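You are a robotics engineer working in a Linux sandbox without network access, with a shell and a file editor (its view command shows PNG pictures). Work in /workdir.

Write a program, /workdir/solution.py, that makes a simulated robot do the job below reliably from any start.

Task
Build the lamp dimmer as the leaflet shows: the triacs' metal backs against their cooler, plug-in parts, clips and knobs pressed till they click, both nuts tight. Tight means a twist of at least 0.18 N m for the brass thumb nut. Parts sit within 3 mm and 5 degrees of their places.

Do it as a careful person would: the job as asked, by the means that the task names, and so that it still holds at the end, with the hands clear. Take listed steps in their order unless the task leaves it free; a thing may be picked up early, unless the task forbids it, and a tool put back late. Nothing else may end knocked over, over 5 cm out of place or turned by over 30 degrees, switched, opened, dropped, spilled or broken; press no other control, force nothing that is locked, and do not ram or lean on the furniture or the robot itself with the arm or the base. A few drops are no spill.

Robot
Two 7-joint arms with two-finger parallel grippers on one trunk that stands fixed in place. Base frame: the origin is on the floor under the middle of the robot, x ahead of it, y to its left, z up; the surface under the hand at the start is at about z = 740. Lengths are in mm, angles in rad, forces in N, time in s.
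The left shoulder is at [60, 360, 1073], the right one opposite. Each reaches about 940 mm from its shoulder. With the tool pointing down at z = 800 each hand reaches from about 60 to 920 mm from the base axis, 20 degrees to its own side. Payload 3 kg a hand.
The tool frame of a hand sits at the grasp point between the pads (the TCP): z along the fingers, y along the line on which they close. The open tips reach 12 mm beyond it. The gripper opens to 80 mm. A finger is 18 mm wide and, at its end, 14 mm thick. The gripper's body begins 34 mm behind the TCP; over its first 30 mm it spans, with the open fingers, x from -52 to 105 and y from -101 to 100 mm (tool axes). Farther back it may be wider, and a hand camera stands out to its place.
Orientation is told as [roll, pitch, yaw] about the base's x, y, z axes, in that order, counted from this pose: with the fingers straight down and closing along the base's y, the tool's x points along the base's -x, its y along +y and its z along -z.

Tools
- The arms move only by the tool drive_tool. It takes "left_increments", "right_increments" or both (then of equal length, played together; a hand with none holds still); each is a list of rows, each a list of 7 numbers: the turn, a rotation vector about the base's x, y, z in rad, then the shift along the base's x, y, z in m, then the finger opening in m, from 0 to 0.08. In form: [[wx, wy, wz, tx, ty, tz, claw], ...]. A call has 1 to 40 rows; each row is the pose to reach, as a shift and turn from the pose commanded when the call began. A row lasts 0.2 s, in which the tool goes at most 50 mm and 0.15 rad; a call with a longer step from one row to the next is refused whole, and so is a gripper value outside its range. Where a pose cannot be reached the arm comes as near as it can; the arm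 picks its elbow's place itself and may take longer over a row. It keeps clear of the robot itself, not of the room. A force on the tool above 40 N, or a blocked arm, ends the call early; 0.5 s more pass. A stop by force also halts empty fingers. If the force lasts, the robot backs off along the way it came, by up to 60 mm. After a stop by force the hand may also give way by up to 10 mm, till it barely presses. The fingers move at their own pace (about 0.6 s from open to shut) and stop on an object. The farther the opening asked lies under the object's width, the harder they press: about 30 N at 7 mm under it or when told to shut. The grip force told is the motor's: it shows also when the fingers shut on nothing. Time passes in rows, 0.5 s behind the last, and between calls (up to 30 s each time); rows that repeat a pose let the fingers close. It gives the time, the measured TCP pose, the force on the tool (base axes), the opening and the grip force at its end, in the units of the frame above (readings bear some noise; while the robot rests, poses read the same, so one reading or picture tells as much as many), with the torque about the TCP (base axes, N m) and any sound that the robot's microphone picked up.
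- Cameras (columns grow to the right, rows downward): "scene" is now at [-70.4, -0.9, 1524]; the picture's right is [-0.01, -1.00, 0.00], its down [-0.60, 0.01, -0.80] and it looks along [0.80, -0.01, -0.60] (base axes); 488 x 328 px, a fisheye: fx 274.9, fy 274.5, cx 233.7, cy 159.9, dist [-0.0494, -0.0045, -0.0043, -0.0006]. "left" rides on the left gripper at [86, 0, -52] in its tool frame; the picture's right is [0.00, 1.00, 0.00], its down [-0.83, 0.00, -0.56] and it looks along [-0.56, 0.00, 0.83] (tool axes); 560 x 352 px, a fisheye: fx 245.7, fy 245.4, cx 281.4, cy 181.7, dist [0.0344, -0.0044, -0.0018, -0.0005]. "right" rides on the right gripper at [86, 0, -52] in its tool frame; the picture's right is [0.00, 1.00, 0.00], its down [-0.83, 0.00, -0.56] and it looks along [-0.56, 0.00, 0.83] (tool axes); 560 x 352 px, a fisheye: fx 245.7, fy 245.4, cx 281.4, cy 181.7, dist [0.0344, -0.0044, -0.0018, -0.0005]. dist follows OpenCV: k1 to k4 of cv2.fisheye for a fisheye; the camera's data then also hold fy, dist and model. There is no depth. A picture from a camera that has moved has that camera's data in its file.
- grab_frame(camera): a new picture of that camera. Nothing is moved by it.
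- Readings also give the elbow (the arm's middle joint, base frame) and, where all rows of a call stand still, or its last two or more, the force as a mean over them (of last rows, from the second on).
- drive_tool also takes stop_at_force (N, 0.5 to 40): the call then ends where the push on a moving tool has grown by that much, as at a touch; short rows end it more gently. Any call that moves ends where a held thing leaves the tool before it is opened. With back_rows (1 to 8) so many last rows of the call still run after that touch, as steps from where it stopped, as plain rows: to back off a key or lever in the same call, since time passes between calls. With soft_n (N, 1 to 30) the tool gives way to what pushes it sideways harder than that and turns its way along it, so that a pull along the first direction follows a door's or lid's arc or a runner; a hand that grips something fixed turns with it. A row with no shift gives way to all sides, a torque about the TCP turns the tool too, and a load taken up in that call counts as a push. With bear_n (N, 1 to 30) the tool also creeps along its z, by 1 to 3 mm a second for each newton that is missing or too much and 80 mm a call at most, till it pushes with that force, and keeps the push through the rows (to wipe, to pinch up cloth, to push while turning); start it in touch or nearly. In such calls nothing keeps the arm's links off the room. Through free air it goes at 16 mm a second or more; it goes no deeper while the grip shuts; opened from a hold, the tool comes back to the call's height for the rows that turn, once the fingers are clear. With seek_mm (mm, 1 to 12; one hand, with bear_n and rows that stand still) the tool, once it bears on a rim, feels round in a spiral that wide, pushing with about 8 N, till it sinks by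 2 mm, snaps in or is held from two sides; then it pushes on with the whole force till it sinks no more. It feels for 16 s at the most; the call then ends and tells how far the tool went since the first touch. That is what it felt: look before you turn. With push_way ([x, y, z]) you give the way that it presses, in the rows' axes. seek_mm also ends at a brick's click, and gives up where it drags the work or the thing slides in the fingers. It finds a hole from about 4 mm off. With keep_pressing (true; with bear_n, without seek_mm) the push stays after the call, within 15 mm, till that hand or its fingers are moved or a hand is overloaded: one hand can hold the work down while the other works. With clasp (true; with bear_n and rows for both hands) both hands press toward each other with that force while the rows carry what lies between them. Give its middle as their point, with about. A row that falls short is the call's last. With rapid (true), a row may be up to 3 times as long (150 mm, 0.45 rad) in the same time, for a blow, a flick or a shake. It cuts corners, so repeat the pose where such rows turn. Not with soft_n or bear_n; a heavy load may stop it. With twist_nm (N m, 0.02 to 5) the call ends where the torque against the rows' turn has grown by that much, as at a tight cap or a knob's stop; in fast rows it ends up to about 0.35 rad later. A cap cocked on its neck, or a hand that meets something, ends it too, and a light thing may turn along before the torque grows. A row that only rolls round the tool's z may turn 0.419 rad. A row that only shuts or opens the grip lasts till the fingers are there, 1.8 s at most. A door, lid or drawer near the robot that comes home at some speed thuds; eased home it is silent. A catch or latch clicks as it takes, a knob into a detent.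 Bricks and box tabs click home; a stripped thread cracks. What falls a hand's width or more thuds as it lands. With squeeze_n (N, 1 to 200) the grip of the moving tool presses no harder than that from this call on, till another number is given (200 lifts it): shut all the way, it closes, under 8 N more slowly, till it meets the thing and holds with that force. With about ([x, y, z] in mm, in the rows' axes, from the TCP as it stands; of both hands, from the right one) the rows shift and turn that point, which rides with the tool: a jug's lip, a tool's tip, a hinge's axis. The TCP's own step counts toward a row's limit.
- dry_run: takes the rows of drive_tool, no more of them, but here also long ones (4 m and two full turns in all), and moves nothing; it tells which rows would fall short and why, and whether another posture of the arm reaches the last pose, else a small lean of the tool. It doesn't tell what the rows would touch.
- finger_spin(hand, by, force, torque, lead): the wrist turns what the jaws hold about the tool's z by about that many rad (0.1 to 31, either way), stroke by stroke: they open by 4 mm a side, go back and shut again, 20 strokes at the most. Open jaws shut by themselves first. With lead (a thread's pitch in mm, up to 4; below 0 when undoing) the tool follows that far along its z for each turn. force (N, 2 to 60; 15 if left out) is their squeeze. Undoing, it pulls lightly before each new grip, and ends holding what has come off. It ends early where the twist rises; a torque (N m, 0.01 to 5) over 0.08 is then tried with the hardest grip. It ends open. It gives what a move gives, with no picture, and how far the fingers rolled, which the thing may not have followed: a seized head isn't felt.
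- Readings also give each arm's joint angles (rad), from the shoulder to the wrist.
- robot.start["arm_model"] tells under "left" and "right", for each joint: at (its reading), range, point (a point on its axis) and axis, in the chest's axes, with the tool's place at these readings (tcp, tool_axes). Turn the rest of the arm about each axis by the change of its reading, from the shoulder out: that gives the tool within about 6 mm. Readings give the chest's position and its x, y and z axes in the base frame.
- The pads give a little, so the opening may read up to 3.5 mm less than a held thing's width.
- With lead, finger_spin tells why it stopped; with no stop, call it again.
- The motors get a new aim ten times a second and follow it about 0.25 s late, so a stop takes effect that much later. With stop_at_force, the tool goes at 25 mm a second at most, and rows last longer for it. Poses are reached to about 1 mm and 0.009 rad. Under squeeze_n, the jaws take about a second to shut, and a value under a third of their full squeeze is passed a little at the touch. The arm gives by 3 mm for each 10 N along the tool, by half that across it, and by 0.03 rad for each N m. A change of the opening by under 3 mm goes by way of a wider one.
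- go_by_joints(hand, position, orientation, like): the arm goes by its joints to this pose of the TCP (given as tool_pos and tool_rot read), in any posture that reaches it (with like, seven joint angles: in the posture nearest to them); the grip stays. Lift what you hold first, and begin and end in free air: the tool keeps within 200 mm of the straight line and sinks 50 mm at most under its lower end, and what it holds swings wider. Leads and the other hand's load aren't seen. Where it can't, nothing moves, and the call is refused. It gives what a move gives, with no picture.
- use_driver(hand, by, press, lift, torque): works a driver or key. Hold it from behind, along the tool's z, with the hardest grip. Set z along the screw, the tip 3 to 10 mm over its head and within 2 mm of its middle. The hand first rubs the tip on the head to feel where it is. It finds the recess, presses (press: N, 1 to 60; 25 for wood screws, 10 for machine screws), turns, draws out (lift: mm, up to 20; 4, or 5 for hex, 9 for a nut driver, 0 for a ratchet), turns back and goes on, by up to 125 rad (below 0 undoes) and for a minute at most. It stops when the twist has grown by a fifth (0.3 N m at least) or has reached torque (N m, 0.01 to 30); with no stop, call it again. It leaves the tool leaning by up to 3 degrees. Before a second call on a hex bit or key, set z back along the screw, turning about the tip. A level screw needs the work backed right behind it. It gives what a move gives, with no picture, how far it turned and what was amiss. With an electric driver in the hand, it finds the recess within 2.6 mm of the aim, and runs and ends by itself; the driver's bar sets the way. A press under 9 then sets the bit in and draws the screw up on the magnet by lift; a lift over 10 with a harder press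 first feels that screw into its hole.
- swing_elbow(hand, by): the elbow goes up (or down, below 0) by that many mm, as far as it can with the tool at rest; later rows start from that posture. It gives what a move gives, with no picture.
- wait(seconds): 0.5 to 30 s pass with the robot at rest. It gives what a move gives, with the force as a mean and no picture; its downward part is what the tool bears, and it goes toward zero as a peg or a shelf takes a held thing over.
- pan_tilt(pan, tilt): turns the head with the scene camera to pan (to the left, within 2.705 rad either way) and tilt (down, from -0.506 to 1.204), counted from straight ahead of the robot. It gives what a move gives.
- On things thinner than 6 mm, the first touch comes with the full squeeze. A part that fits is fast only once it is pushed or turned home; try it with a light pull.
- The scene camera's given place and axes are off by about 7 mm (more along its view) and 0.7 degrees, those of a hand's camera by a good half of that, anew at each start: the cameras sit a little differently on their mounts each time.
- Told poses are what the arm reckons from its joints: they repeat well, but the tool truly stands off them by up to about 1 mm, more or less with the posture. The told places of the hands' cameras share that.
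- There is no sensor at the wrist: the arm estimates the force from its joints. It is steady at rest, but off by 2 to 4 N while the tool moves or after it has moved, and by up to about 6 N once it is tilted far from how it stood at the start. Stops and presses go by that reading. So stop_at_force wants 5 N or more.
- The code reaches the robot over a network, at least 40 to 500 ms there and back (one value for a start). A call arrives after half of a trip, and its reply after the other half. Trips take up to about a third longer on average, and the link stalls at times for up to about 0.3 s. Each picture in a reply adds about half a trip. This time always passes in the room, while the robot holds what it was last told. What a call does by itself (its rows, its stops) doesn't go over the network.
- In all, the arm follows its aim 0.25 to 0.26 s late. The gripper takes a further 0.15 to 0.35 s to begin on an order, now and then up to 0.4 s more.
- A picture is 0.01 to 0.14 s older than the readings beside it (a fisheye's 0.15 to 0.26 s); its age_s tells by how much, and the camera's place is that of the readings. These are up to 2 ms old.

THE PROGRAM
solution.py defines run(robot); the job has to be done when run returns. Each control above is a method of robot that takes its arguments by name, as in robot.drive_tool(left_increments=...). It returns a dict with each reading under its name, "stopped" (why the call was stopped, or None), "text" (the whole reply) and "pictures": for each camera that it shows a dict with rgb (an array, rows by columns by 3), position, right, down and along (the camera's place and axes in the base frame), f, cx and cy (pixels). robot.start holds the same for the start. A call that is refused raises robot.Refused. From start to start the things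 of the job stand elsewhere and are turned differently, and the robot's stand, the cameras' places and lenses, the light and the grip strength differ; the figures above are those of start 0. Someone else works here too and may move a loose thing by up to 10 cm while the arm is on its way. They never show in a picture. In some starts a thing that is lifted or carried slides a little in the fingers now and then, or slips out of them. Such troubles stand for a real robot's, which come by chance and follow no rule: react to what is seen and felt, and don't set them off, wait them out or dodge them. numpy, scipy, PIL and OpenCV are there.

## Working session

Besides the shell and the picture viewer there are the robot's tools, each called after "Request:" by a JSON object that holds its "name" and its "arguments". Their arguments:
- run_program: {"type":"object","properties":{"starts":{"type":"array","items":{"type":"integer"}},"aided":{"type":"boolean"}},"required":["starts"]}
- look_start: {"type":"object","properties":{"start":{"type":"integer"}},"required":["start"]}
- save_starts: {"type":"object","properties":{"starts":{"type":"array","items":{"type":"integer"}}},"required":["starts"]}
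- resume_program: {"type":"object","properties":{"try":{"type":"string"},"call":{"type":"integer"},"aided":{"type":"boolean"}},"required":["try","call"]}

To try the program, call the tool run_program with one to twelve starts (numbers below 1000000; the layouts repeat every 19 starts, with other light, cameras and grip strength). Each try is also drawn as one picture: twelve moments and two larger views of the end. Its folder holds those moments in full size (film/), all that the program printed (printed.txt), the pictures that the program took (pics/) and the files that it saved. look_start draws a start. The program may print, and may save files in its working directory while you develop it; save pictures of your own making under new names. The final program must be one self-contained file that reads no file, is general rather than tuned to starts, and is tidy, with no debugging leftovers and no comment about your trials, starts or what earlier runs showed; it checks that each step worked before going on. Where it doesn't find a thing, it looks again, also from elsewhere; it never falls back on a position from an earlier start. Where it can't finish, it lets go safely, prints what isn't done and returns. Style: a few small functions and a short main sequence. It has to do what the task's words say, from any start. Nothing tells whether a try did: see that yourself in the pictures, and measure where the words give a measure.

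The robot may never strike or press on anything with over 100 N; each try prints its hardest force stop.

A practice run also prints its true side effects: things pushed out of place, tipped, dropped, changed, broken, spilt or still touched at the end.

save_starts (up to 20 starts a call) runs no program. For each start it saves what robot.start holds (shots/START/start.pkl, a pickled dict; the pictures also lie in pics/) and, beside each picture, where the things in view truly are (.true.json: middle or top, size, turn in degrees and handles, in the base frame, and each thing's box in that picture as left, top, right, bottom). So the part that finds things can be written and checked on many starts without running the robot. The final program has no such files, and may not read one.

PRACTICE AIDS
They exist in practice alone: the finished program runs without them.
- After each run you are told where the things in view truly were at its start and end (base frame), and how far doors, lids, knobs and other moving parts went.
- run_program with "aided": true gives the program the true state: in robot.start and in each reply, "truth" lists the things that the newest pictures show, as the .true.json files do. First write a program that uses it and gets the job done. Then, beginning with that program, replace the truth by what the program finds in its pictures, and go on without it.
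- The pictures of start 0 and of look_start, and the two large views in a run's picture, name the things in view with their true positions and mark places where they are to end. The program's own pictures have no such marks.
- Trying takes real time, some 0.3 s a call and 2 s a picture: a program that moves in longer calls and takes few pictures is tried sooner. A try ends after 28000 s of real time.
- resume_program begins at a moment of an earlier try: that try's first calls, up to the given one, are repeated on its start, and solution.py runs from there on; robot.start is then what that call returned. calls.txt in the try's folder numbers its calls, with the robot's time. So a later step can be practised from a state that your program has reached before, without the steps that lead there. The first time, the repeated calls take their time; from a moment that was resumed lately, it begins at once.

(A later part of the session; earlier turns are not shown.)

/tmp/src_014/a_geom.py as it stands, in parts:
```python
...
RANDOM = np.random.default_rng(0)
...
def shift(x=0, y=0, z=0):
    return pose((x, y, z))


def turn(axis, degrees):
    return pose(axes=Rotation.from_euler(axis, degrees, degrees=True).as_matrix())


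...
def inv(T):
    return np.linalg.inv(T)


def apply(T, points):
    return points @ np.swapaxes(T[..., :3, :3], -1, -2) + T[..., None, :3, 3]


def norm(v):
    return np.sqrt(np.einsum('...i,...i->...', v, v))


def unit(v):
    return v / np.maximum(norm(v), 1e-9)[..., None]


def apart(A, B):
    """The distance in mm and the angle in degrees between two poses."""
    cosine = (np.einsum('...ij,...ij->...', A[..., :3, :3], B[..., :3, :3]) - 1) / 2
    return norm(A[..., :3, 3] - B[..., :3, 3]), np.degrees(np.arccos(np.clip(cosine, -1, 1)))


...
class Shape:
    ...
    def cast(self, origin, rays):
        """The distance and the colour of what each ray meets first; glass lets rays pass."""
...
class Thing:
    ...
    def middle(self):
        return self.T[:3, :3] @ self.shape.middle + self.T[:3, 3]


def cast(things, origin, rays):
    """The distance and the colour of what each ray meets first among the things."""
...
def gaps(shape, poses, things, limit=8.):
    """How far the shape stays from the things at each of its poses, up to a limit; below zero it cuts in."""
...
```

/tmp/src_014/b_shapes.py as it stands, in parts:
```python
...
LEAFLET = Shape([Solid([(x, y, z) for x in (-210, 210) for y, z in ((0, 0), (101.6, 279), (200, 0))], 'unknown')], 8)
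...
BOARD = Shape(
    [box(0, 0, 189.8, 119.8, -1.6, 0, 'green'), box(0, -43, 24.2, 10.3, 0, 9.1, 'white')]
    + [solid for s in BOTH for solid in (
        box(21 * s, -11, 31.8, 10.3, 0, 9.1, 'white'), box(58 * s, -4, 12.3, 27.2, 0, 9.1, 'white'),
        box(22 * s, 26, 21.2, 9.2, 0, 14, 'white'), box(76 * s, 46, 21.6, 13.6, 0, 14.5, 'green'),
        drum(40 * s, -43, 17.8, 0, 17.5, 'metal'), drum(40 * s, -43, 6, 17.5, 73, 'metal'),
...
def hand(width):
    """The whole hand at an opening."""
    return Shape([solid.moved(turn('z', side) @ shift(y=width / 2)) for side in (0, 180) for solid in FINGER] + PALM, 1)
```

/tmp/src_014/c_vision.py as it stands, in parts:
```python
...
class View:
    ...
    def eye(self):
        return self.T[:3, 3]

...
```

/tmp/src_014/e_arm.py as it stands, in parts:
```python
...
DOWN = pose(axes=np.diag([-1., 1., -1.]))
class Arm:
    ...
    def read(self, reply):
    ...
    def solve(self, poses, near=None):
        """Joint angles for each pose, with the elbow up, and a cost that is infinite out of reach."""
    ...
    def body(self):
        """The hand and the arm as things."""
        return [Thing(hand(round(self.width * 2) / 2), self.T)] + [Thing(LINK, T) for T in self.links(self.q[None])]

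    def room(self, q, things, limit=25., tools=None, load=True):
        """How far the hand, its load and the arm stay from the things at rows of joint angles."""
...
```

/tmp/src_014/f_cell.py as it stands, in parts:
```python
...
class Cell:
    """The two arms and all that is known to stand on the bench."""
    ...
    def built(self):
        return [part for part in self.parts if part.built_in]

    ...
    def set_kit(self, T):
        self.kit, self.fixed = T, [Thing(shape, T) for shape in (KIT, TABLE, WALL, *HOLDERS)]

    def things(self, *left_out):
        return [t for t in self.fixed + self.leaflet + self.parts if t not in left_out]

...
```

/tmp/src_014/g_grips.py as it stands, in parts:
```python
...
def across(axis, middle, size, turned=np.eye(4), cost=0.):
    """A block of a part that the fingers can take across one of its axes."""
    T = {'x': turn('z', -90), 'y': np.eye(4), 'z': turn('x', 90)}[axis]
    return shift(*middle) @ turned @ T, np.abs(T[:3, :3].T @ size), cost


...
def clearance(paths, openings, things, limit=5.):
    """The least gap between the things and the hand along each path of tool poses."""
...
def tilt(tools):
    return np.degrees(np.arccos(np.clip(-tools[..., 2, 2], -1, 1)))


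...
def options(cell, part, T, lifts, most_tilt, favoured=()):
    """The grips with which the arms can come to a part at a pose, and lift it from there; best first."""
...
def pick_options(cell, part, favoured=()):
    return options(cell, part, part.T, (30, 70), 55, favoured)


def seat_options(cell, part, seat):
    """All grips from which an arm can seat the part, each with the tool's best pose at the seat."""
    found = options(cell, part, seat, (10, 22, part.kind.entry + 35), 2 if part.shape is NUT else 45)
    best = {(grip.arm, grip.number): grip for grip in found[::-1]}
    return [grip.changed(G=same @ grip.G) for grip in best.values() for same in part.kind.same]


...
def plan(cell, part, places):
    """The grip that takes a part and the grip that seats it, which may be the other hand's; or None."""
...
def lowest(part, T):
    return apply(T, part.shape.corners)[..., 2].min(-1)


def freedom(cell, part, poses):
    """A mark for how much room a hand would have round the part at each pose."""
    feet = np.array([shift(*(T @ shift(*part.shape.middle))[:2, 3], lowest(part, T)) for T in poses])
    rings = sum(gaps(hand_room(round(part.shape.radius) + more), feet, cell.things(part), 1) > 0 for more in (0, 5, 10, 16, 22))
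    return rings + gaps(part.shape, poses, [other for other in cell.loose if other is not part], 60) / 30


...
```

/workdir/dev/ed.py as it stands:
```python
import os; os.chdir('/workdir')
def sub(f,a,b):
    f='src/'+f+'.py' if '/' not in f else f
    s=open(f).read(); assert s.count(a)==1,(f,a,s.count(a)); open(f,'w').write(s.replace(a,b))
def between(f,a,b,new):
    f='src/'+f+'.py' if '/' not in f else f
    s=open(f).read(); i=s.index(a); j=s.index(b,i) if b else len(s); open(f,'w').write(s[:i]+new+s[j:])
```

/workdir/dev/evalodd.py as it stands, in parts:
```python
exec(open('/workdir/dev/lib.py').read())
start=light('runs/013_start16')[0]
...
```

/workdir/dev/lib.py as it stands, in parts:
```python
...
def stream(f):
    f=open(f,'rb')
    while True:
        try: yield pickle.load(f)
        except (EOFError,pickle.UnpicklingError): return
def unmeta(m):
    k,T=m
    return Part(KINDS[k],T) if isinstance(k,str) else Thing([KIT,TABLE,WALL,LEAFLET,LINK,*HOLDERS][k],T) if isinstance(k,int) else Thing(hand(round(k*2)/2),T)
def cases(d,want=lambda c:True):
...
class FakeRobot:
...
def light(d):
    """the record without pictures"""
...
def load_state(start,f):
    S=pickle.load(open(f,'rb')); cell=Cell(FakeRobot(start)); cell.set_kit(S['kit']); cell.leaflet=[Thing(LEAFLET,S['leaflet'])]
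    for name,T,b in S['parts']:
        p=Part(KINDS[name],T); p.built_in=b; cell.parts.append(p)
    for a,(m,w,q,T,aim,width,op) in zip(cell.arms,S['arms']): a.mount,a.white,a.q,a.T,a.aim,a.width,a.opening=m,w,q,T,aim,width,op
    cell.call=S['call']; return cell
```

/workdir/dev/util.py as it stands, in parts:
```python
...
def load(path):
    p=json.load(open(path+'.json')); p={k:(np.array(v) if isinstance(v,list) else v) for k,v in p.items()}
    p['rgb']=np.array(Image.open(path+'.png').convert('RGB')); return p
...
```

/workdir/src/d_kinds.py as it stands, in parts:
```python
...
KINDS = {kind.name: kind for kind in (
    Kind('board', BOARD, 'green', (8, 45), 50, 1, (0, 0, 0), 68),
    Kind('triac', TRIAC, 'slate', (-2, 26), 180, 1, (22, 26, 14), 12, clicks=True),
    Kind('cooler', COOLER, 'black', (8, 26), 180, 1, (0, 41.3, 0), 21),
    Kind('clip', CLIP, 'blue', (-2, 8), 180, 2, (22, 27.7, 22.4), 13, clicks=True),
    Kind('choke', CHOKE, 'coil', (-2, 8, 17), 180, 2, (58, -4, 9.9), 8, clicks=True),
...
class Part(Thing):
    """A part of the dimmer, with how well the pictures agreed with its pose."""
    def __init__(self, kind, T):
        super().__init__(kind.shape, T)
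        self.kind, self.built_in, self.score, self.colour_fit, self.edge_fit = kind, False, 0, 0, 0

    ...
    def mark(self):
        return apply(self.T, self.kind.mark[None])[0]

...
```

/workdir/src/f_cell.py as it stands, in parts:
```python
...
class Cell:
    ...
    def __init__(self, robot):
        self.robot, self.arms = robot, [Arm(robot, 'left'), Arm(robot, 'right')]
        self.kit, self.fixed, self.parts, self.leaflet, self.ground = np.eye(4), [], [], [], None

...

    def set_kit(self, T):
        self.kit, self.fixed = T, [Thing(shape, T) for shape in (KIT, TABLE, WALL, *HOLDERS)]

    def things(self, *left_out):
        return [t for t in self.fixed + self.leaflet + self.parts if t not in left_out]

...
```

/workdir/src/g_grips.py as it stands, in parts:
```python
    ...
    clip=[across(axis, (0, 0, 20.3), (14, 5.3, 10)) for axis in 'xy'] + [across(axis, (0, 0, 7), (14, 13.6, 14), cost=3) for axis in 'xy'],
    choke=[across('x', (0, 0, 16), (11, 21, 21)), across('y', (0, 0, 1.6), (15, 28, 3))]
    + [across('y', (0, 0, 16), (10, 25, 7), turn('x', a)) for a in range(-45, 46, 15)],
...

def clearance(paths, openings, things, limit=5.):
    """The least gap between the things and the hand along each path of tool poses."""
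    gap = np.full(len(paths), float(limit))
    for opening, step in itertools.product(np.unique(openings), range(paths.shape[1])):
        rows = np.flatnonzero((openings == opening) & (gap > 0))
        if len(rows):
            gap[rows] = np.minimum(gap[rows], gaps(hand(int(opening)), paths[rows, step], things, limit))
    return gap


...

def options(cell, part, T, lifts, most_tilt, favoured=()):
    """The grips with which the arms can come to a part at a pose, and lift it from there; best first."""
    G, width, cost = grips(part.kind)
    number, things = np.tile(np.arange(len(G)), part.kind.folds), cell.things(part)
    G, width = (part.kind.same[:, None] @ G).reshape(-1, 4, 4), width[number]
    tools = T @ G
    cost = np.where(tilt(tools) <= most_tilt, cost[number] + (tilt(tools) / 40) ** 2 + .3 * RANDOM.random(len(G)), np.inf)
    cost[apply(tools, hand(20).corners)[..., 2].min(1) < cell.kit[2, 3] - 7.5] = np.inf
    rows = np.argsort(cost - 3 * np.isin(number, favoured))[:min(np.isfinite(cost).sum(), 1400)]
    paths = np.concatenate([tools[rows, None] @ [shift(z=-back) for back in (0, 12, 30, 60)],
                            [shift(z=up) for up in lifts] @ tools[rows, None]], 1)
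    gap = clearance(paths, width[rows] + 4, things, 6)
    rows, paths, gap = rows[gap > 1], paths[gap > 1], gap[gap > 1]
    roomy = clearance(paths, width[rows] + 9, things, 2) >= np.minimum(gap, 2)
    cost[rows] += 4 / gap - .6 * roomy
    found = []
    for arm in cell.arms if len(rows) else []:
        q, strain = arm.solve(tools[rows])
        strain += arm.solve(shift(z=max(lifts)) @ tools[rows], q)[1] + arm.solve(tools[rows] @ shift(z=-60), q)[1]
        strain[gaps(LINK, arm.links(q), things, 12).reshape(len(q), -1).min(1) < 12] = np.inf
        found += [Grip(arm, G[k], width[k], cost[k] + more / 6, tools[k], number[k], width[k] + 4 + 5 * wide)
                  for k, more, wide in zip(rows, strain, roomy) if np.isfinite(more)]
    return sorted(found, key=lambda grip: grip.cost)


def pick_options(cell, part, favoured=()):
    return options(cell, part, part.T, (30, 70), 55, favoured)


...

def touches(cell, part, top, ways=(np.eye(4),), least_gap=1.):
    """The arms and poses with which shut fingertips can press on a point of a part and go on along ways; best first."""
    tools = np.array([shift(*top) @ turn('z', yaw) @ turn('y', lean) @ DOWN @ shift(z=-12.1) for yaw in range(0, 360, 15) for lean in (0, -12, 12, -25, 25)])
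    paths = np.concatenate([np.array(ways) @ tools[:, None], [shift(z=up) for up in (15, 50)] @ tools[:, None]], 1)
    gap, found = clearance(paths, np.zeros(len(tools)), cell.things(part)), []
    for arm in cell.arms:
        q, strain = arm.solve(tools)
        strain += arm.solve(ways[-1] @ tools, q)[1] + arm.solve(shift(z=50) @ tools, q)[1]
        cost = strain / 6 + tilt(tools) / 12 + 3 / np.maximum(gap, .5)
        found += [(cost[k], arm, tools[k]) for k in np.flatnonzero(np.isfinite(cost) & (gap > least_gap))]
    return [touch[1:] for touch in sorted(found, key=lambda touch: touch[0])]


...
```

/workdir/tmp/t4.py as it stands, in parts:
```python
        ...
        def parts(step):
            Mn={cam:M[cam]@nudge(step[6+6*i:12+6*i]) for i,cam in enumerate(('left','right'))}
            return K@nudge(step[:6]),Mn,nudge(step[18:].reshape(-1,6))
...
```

View /tmp/o.png

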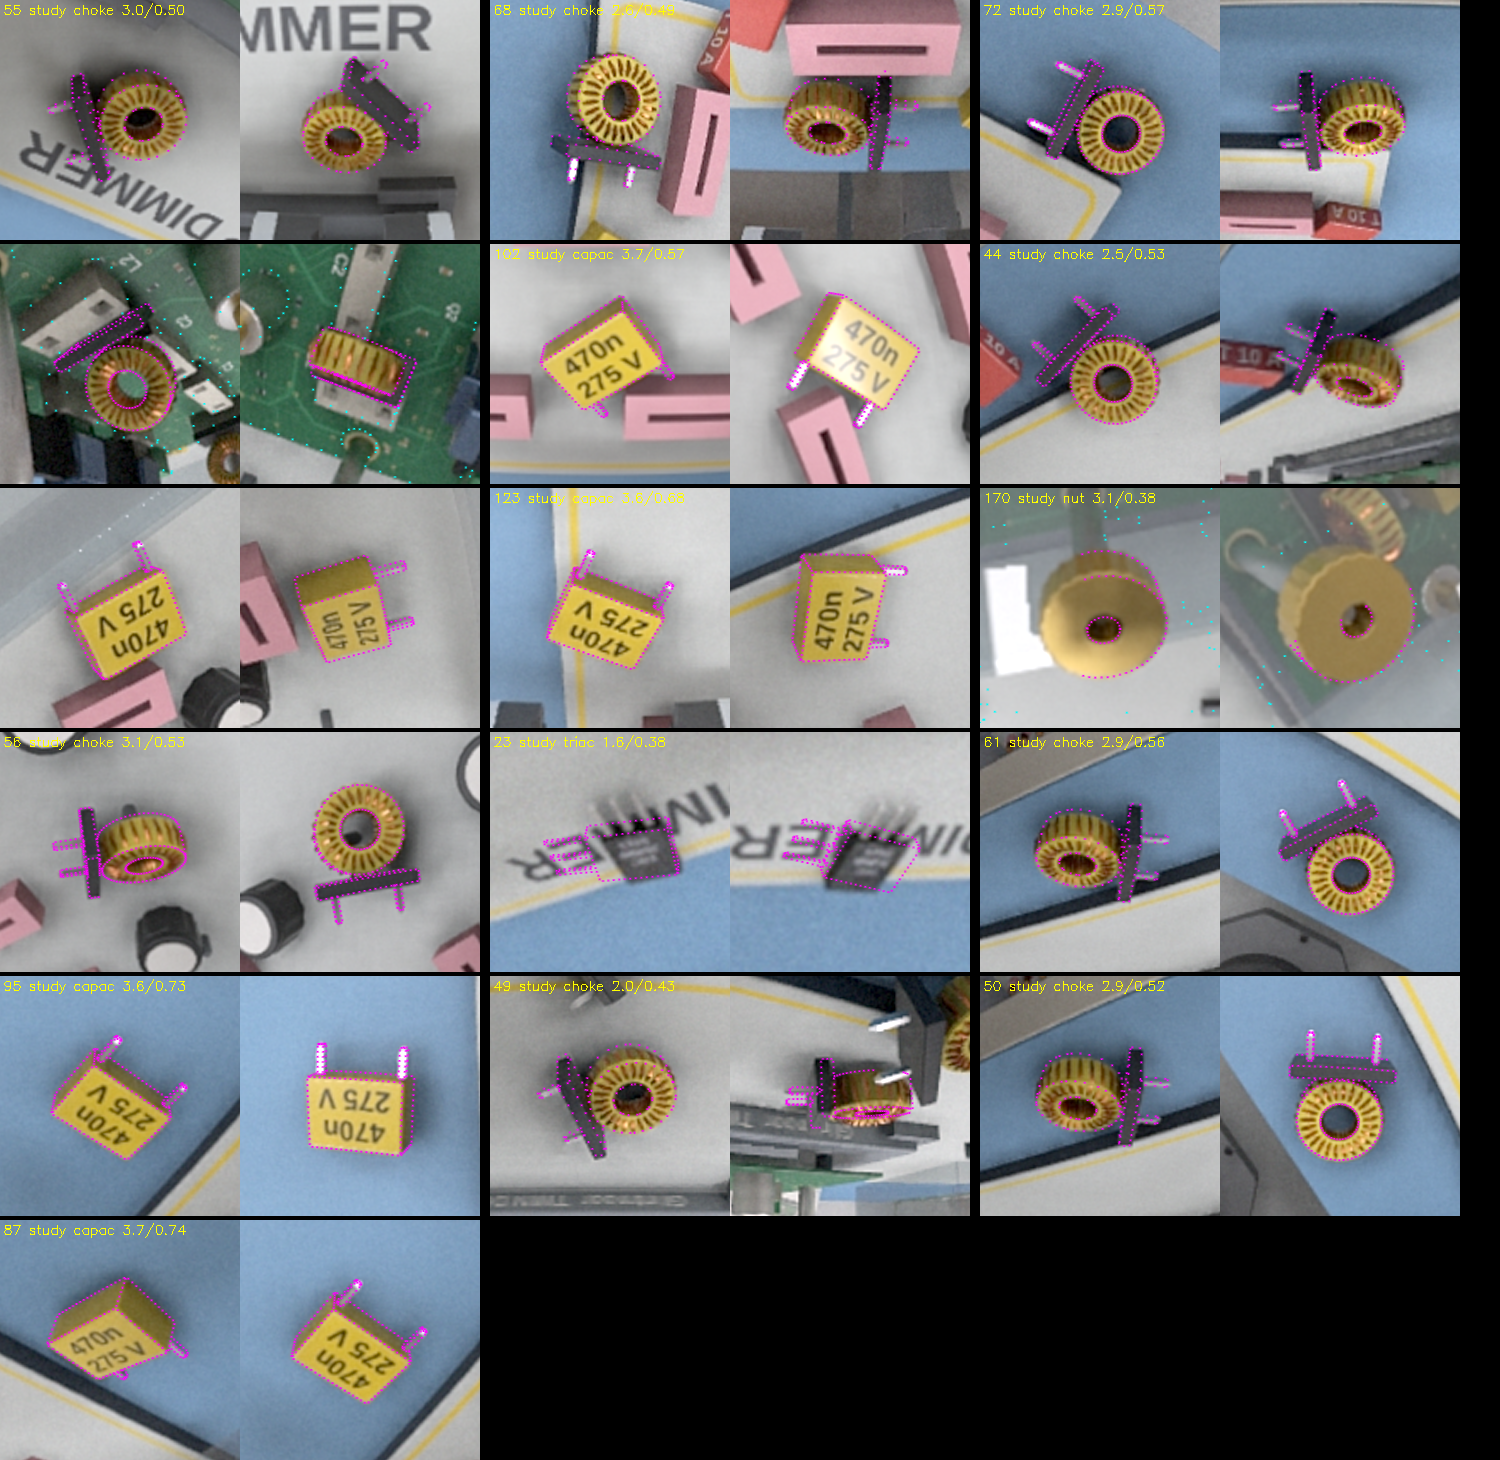

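```bash
cd /workdir; cat > dev/tightset.py <<'E'
exec(open('/workdir/dev/lib.py').read())
import re
out=[]
for r in sorted(glob.glob('runs/01[34]_*')):
    L=open(r+'/log.txt').read().splitlines(); ns=[]
    for i,l in enumerate(L):
        m='NO PLAN' in l and re.search(r'\]\s+(\d+) study',L[i-1])
        if m: ns.append(int(m.group(1)))
    for c in stream(r+'/cases.bin'):
        if c['what']=='study' and c['n'] in ns:
            if any(o['run']==r and norm(o['T'][:3,3]-c['result'][:3,3])<6 for o in out): continue
            out.append(dict(run=r,n=c['n'],kind=c['part'][0],T=c['result'],things=c['things']))
start=light('runs/014_start0')[0]; start.pop('truth',None)
pickle.dump((start,out),open('dev/tight.pkl','wb')); print(len(out))
E
export OMP_NUM_THREADS=1 OPENBLAS_NUM_THREADS=1; python3 dev/tightset.py
cat > dev/evaltight.py <<'E'
exec(open('/workdir/dev/lib.py').read())
start,S=pickle.load(open('dev/tight.pkl','rb'))
def tight(c):
    cell=Cell(FakeRobot(start)); th=[unmeta(t) for t in c['things']]; cell.set_kit(th[0].T); cell.leaflet=[t for t in th if t.shape is LEAFLET]
    p=Part(KINDS[c['kind']],c['T']); parts=[t for t in th if isinstance(t,Part)]
    board=[t for t in parts if t.shape is BOARD][0]
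    cell.built=[t for t in parts if t is board or any(apart(t.T,board.T@s)[0]<1 for s in t.kind.seats)]
    cell.loose=[t for t in parts if t not in cell.built]+[p]
    return cell,p
if __name__=='__main__':
  for c in S:
    if c['kind']=='nut': continue
    cell,p=tight(c); t=time.time()
    seat=cell.built[0].T@p.kind.seats[-1]; pl=seat_options(cell,p,seat); o=plan(cell,p,pl)
    a=pick_options(cell,p); b=pick_options(cell,p,least_gap=-.5); t1=time.time()-t; w=way_out(cell,p)
    f=lambda a:'%d %.1f w%d tilt %d'%(len(a),a[0].cost,a[0].width,tilt(a[0].tool)) if a else '-'
    print(c['run'][5:],c['n'],c['kind'],apply(inv(cell.kit),p.middle[None])[0].round(),'plan' if o else 'none',f(a),'|',f(b),'|',w and (w[0].side,(inv(cell.kit)[:3,:3]@w[2][:3,3]).round(),'h %.1f tilt %d'%((w[1]@shift(z=12.1))[2,3]-cell.kit[2,3],tilt(w[1]))),'%.0f/%.0fs'%(t1,time.time()-t-t1),flush=True)
E
cat > /tmp/e.py <<'E'
exec(open('/workdir/dev/ed.py').read())
# separate lists
between('f_cell',"        self.kit, self.fixed, self.parts, self.leaflet, self.ground","    def set_kit","""        self.kit, self.ground = np.eye(4), None
        self.fixed, self.leaflet, self.built, self.loose = [], [], [], []

""")
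sub('f_cell',"self.fixed + self.leaflet + self.parts if","self.fixed + self.leaflet + self.built + self.loose if")
sub('d_kinds',"self.kind, self.built_in, self.score, self.colour_fit, self.edge_fit = kind, False, 0, 0, 0","self.kind, self.score, self.colour_fit, self.edge_fit = kind, 0, 0, 0")
sub('dev/lib.py',"p.built_in=b; cell.parts.append(p)","(cell.built if b else cell.loose).append(p)")
sub('g_grips',"across('y', (0, 0, 1.6), (15, 28, 3))]","across('y', (0, 0, 1.6), (15, 28, 3)), across('z', (0, 0, 14), (11, 9, 28), cost=1)]")
sub('g_grips',"def clearance(paths, openings, things, limit=5.):","def clearance(paths, openings, things, limit=5.):")
sub('g_grips',"(openings == opening) & (gap > 0))","(openings == opening) & (gap > -1))")
sub('g_grips',"def options(cell, part, T, lifts, most_tilt, favoured=()):","def options(cell, part, T, lifts, most_tilt, favoured=(), least_gap=1.):")
sub('g_grips',"rows, paths, gap = rows[gap > 1], paths[gap > 1], gap[gap > 1]","rows, paths, gap = (values[gap > least_gap] for values in (rows, paths, gap))")
sub('g_grips',"cost[rows] += 4 / gap - .6 * roomy","cost[rows] += np.where(gap > 1, 4 / np.maximum(gap, 1), 8 - 4 * gap) - .6 * roomy")
sub('g_grips',"""def pick_options(cell, part, favoured=()):
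    return options(cell, part, part.T, (30, 70), 55, favoured)""","""def pick_options(cell, part, favoured=(), least_gap=1.):
    return options(cell, part, part.T, (30, 70), 55, favoured, least_gap)""")
between('g_grips',"def touches(",None,'''def fingertips(point):
    """Poses of the tool, turned and leaning in all ways, in which the shut fingertips are at a point."""
    return np.array([shift(*point) @ turn('z', yaw) @ turn('y', lean) @ DOWN @ shift(z=-12.1)
                     for yaw in range(0, 360, 15) for lean in (0, -12, 12, -25, 25)])


def touches(cell, part, tools, step=np.eye(4)):
    """The arms and those of the poses to which the shut fingers can come down and then make a step; best first."""
    ways = [np.eye(4) + (step - np.eye(4)) * share for share in np.linspace(0, 1, int(norm(step[:3, 3]) / 10) + 2)]
    ways += [shift(z=up) @ way for up in (15, 50) for way in (ways[0], step)]
    gap, found = clearance(np.array(ways) @ tools[:, None], np.zeros(len(tools)), cell.things(part)), []
    tools, gap = tools[gap > 1], gap[gap > 1]
    for arm in cell.arms if len(tools) else []:
        q, strain = arm.solve(tools)
        strain += arm.solve(step @ tools, q)[1] + arm.solve(shift(z=50) @ tools, q)[1]
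        cost = strain / 6 + tilt(tools) / 12 + 3 / gap
        found += [(cost[k], arm, tools[k]) for k in np.flatnonzero(np.isfinite(cost))]
    return [touch[1:] for touch in sorted(found, key=lambda touch: touch[0])]


def top_of(part):
    """The point of a part's upper side that lies over its coloured body."""
    above = part.mark + [0, 0, 100]
    return above - [0, 0, min(cast([part], above, np.array([[0., 0, -1]]))[0][0], 100)]


def beside(part, way, height):
    """Poses of the tool in which the shut fingertips stand close behind a part, to push it along a way."""
    points = apply(part.T, part.shape.wire) - part.mark
    points = points[(np.abs(np.cross(points, way)[:, 2]) < 16) & (points[:, 2] + part.mark[2] > height - 2)]
    tools = fingertips([*(part.mark + way * (points @ way).min(initial=0))[:2], height])
    tools[:, :3, 3] -= way * (np.abs(way @ tools[:, :3, :2]) @ [9, 14] + 3)[:, None]
    return tools[gaps(hand(0), tools, [part]) > 1.5]


def way_out(cell, part):
    """An arm, the pose of its tool and a step with which the fingertips push a part to where it has more room."""
    steps = np.array([turn('z', way) @ shift(far) @ turn('z', -way) for way in range(0, 360, 20) for far in (15, 28, 45, 70)])
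    paths = np.eye(4) + (steps[:, None] - np.eye(4)) * np.linspace(0, 1, 9)[:, None, None]
    gap = gaps(part.shape, (shift(z=3) @ paths @ part.T).reshape(-1, 4, 4), cell.things(part), 1).reshape(len(steps), -1)
    x, y, _ = apply(inv(cell.kit) @ steps, part.middle[None])[:, 0].T
    gain = freedom(cell, part, steps @ part.T) - norm(steps[:, :3, 3]) / 60 + RANDOM.random(len(steps))
    gain[(y < min(y.mean() - 5, -175)) | (np.abs(x) > 480) | (gap.min(1) < np.minimum(gap[:, 0], 0) - .5)] = -np.inf
    top = apply(part.T, part.shape.corners)[:, 2].max()
    for step in steps[np.argsort(-gain)[:np.isfinite(gain).sum()]]:
        for height in np.arange(lowest(part, part.T) + 2, top - 2, 2.5):
            for arm, tool in touches(cell, part, beside(part, unit(step[:3, 3]), height), step)[:1]:
                return arm, tool, step
''')
E
python3 /tmp/e.py; python3 dev/evaltight.py
```

```text
24
013_start12 44 choke [-115. -155.    4.] plan 448 3.4 w25 tilt 1 | 572 3.4 w25 tilt 1 | ('left', array([ -5., -14.,   0.]), 'h 2.1 tilt 0') 7/1s
013_start12 101 capacitor [-288.  -32.    6.] none 39 2.8 w26 tilt 19 | 52 3.1 w26 tilt 19 | ('left', array([-15.,   3.,  -0.]), 'h 2.9 tilt 12') 3/0s
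013_start12 123 capacitor [-364.  -61.    5.] none 122 2.0 w26 tilt 0 | 151 2.1 w26 tilt 0 | ('left', array([-61., -35.,  -0.]), 'h 4.6 tilt 12') 3/0s
013_start16 56 choke [-214.  -58.   14.] plan 72 3.7 w28 tilt 8 | 80 3.6 w28 tilt 8 | ('left', array([18., 21.,  0.]), 'h 2.7 tilt 0') 3/0s
013_start3 23 triac [ 70. 131.   5.] none - | - | ('left', array([  0., -15.,   0.]), 'h 2.5 tilt 0') 2/0s
013_start3 26 triac [ 56. 128.   3.] plan 52 5.3 w16 tilt 1 | 122 5.3 w16 tilt 1 | ('left', array([-13.,   7.,  -0.]), 'h 2.4 tilt 0') 3/0s
013_start7 61 choke [ -41. -176.   -0.] plan 361 3.7 w25 tilt 14 | 377 3.7 w25 tilt 14 | ('left', array([28., -5.,  0.]), 'h -5.3 tilt 0') 4/0s
013_start9 95 capacitor [-411.  -87.   -3.] none 80 3.6 w26 tilt 0 | 94 3.5 w26 tilt 0 | ('left', array([-24., -66.,   0.]), 'h -3.2 tilt 12') 2/0s
014_start0 55 choke [ 80. 106.   7.] none 1 5.5 w28 tilt 14 | 1 5.5 w28 tilt 14 | ('right', array([24., 14.,  0.]), 'h 4.7 tilt 12') 3/6s
014_start0 68 choke [-341. -147.    7.] plan 93 4.2 w28 tilt 3 | 107 4.3 w28 tilt 3 | ('left', array([-39., -23.,  -0.]), 'h 11.5 tilt 0') 3/0s
014_start0 69 choke [-356. -155.    5.] plan 52 4.4 w28 tilt 4 | 60 4.4 w28 tilt 4 | ('left', array([-69., -12.,  -0.]), 'h 1.8 tilt 0') 2/0s
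014_start0 72 choke [-364. -164.   -1.] plan 72 4.5 w28 tilt 5 | 80 4.5 w28 tilt 5 | ('left', array([-44.,  -8.,  -0.]), 'h -3.3 tilt 24') 3/0s
014_start0 78 choke [-371. -165.   -1.] plan 76 4.3 w28 tilt 5 | 91 4.3 w28 tilt 5 | ('left', array([-44.,  -8.,  -0.]), 'h -2.9 tilt 12') 3/0s
014_start1 75 choke [40. -4. 37.] none - | 1 14.7 w25 tilt 33 | ('left', array([-15.,   3.,   0.]), 'h 34.8 tilt 12') 3/1s
014_start1 102 capacitor [-293. -101.    6.] none - | - | ('left', array([ 0., 15., -0.]), 'h 7.8 tilt 24') 1/1s
014_start1 105 capacitor [-298.  -93.    6.] none - | 2 16.1 w19 tilt 50 | None 1/0s
014_start1 109 capacitor [-164.  109.    6.] none 55 2.5 w26 tilt 10 | 73 2.5 w26 tilt 10 | ('left', array([18., 21., -0.]), 'h 7.9 tilt 12') 2/3s
014_start1 122 capacitor [-150.   76.    6.] none 85 2.2 w26 tilt 8 | 92 2.1 w26 tilt 8 | ('left', array([45., 54., -0.]), 'h 3.1 tilt 12') 3/0s
014_start1 159 capacitor [16. 10. 34.] none - | - | None 2/1s
014_start4 49 choke [ -43. -113.    7.] plan 126 4.2 w28 tilt 13 | 191 4.3 w28 tilt 13 | ('left', array([-61., -35.,  -0.]), 'h 3.2 tilt 0') 4/1s
014_start7 50 choke [ -40. -176.   -1.] plan 361 3.7 w25 tilt 15 | 379 3.8 w25 tilt 15 | ('left', array([-28.,  -5.,  -0.]), 'h -5.4 tilt 0') 4/0s
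014_start7 53 choke [  -0. -115.    8.] plan 152 3.3 w25 tilt 5 | 169 3.3 w25 tilt 5 | ('left', array([  0., -28.,   0.]), 'h 2.8 tilt 0') 3/0s
014_start9 87 capacitor [-412.  -87.   -2.] none 89 3.1 w26 tilt 0 | 98 3.2 w26 tilt 0 | ('left', array([-24., -66.,   0.]), 'h -2.6 tilt 12') 2/0s
```

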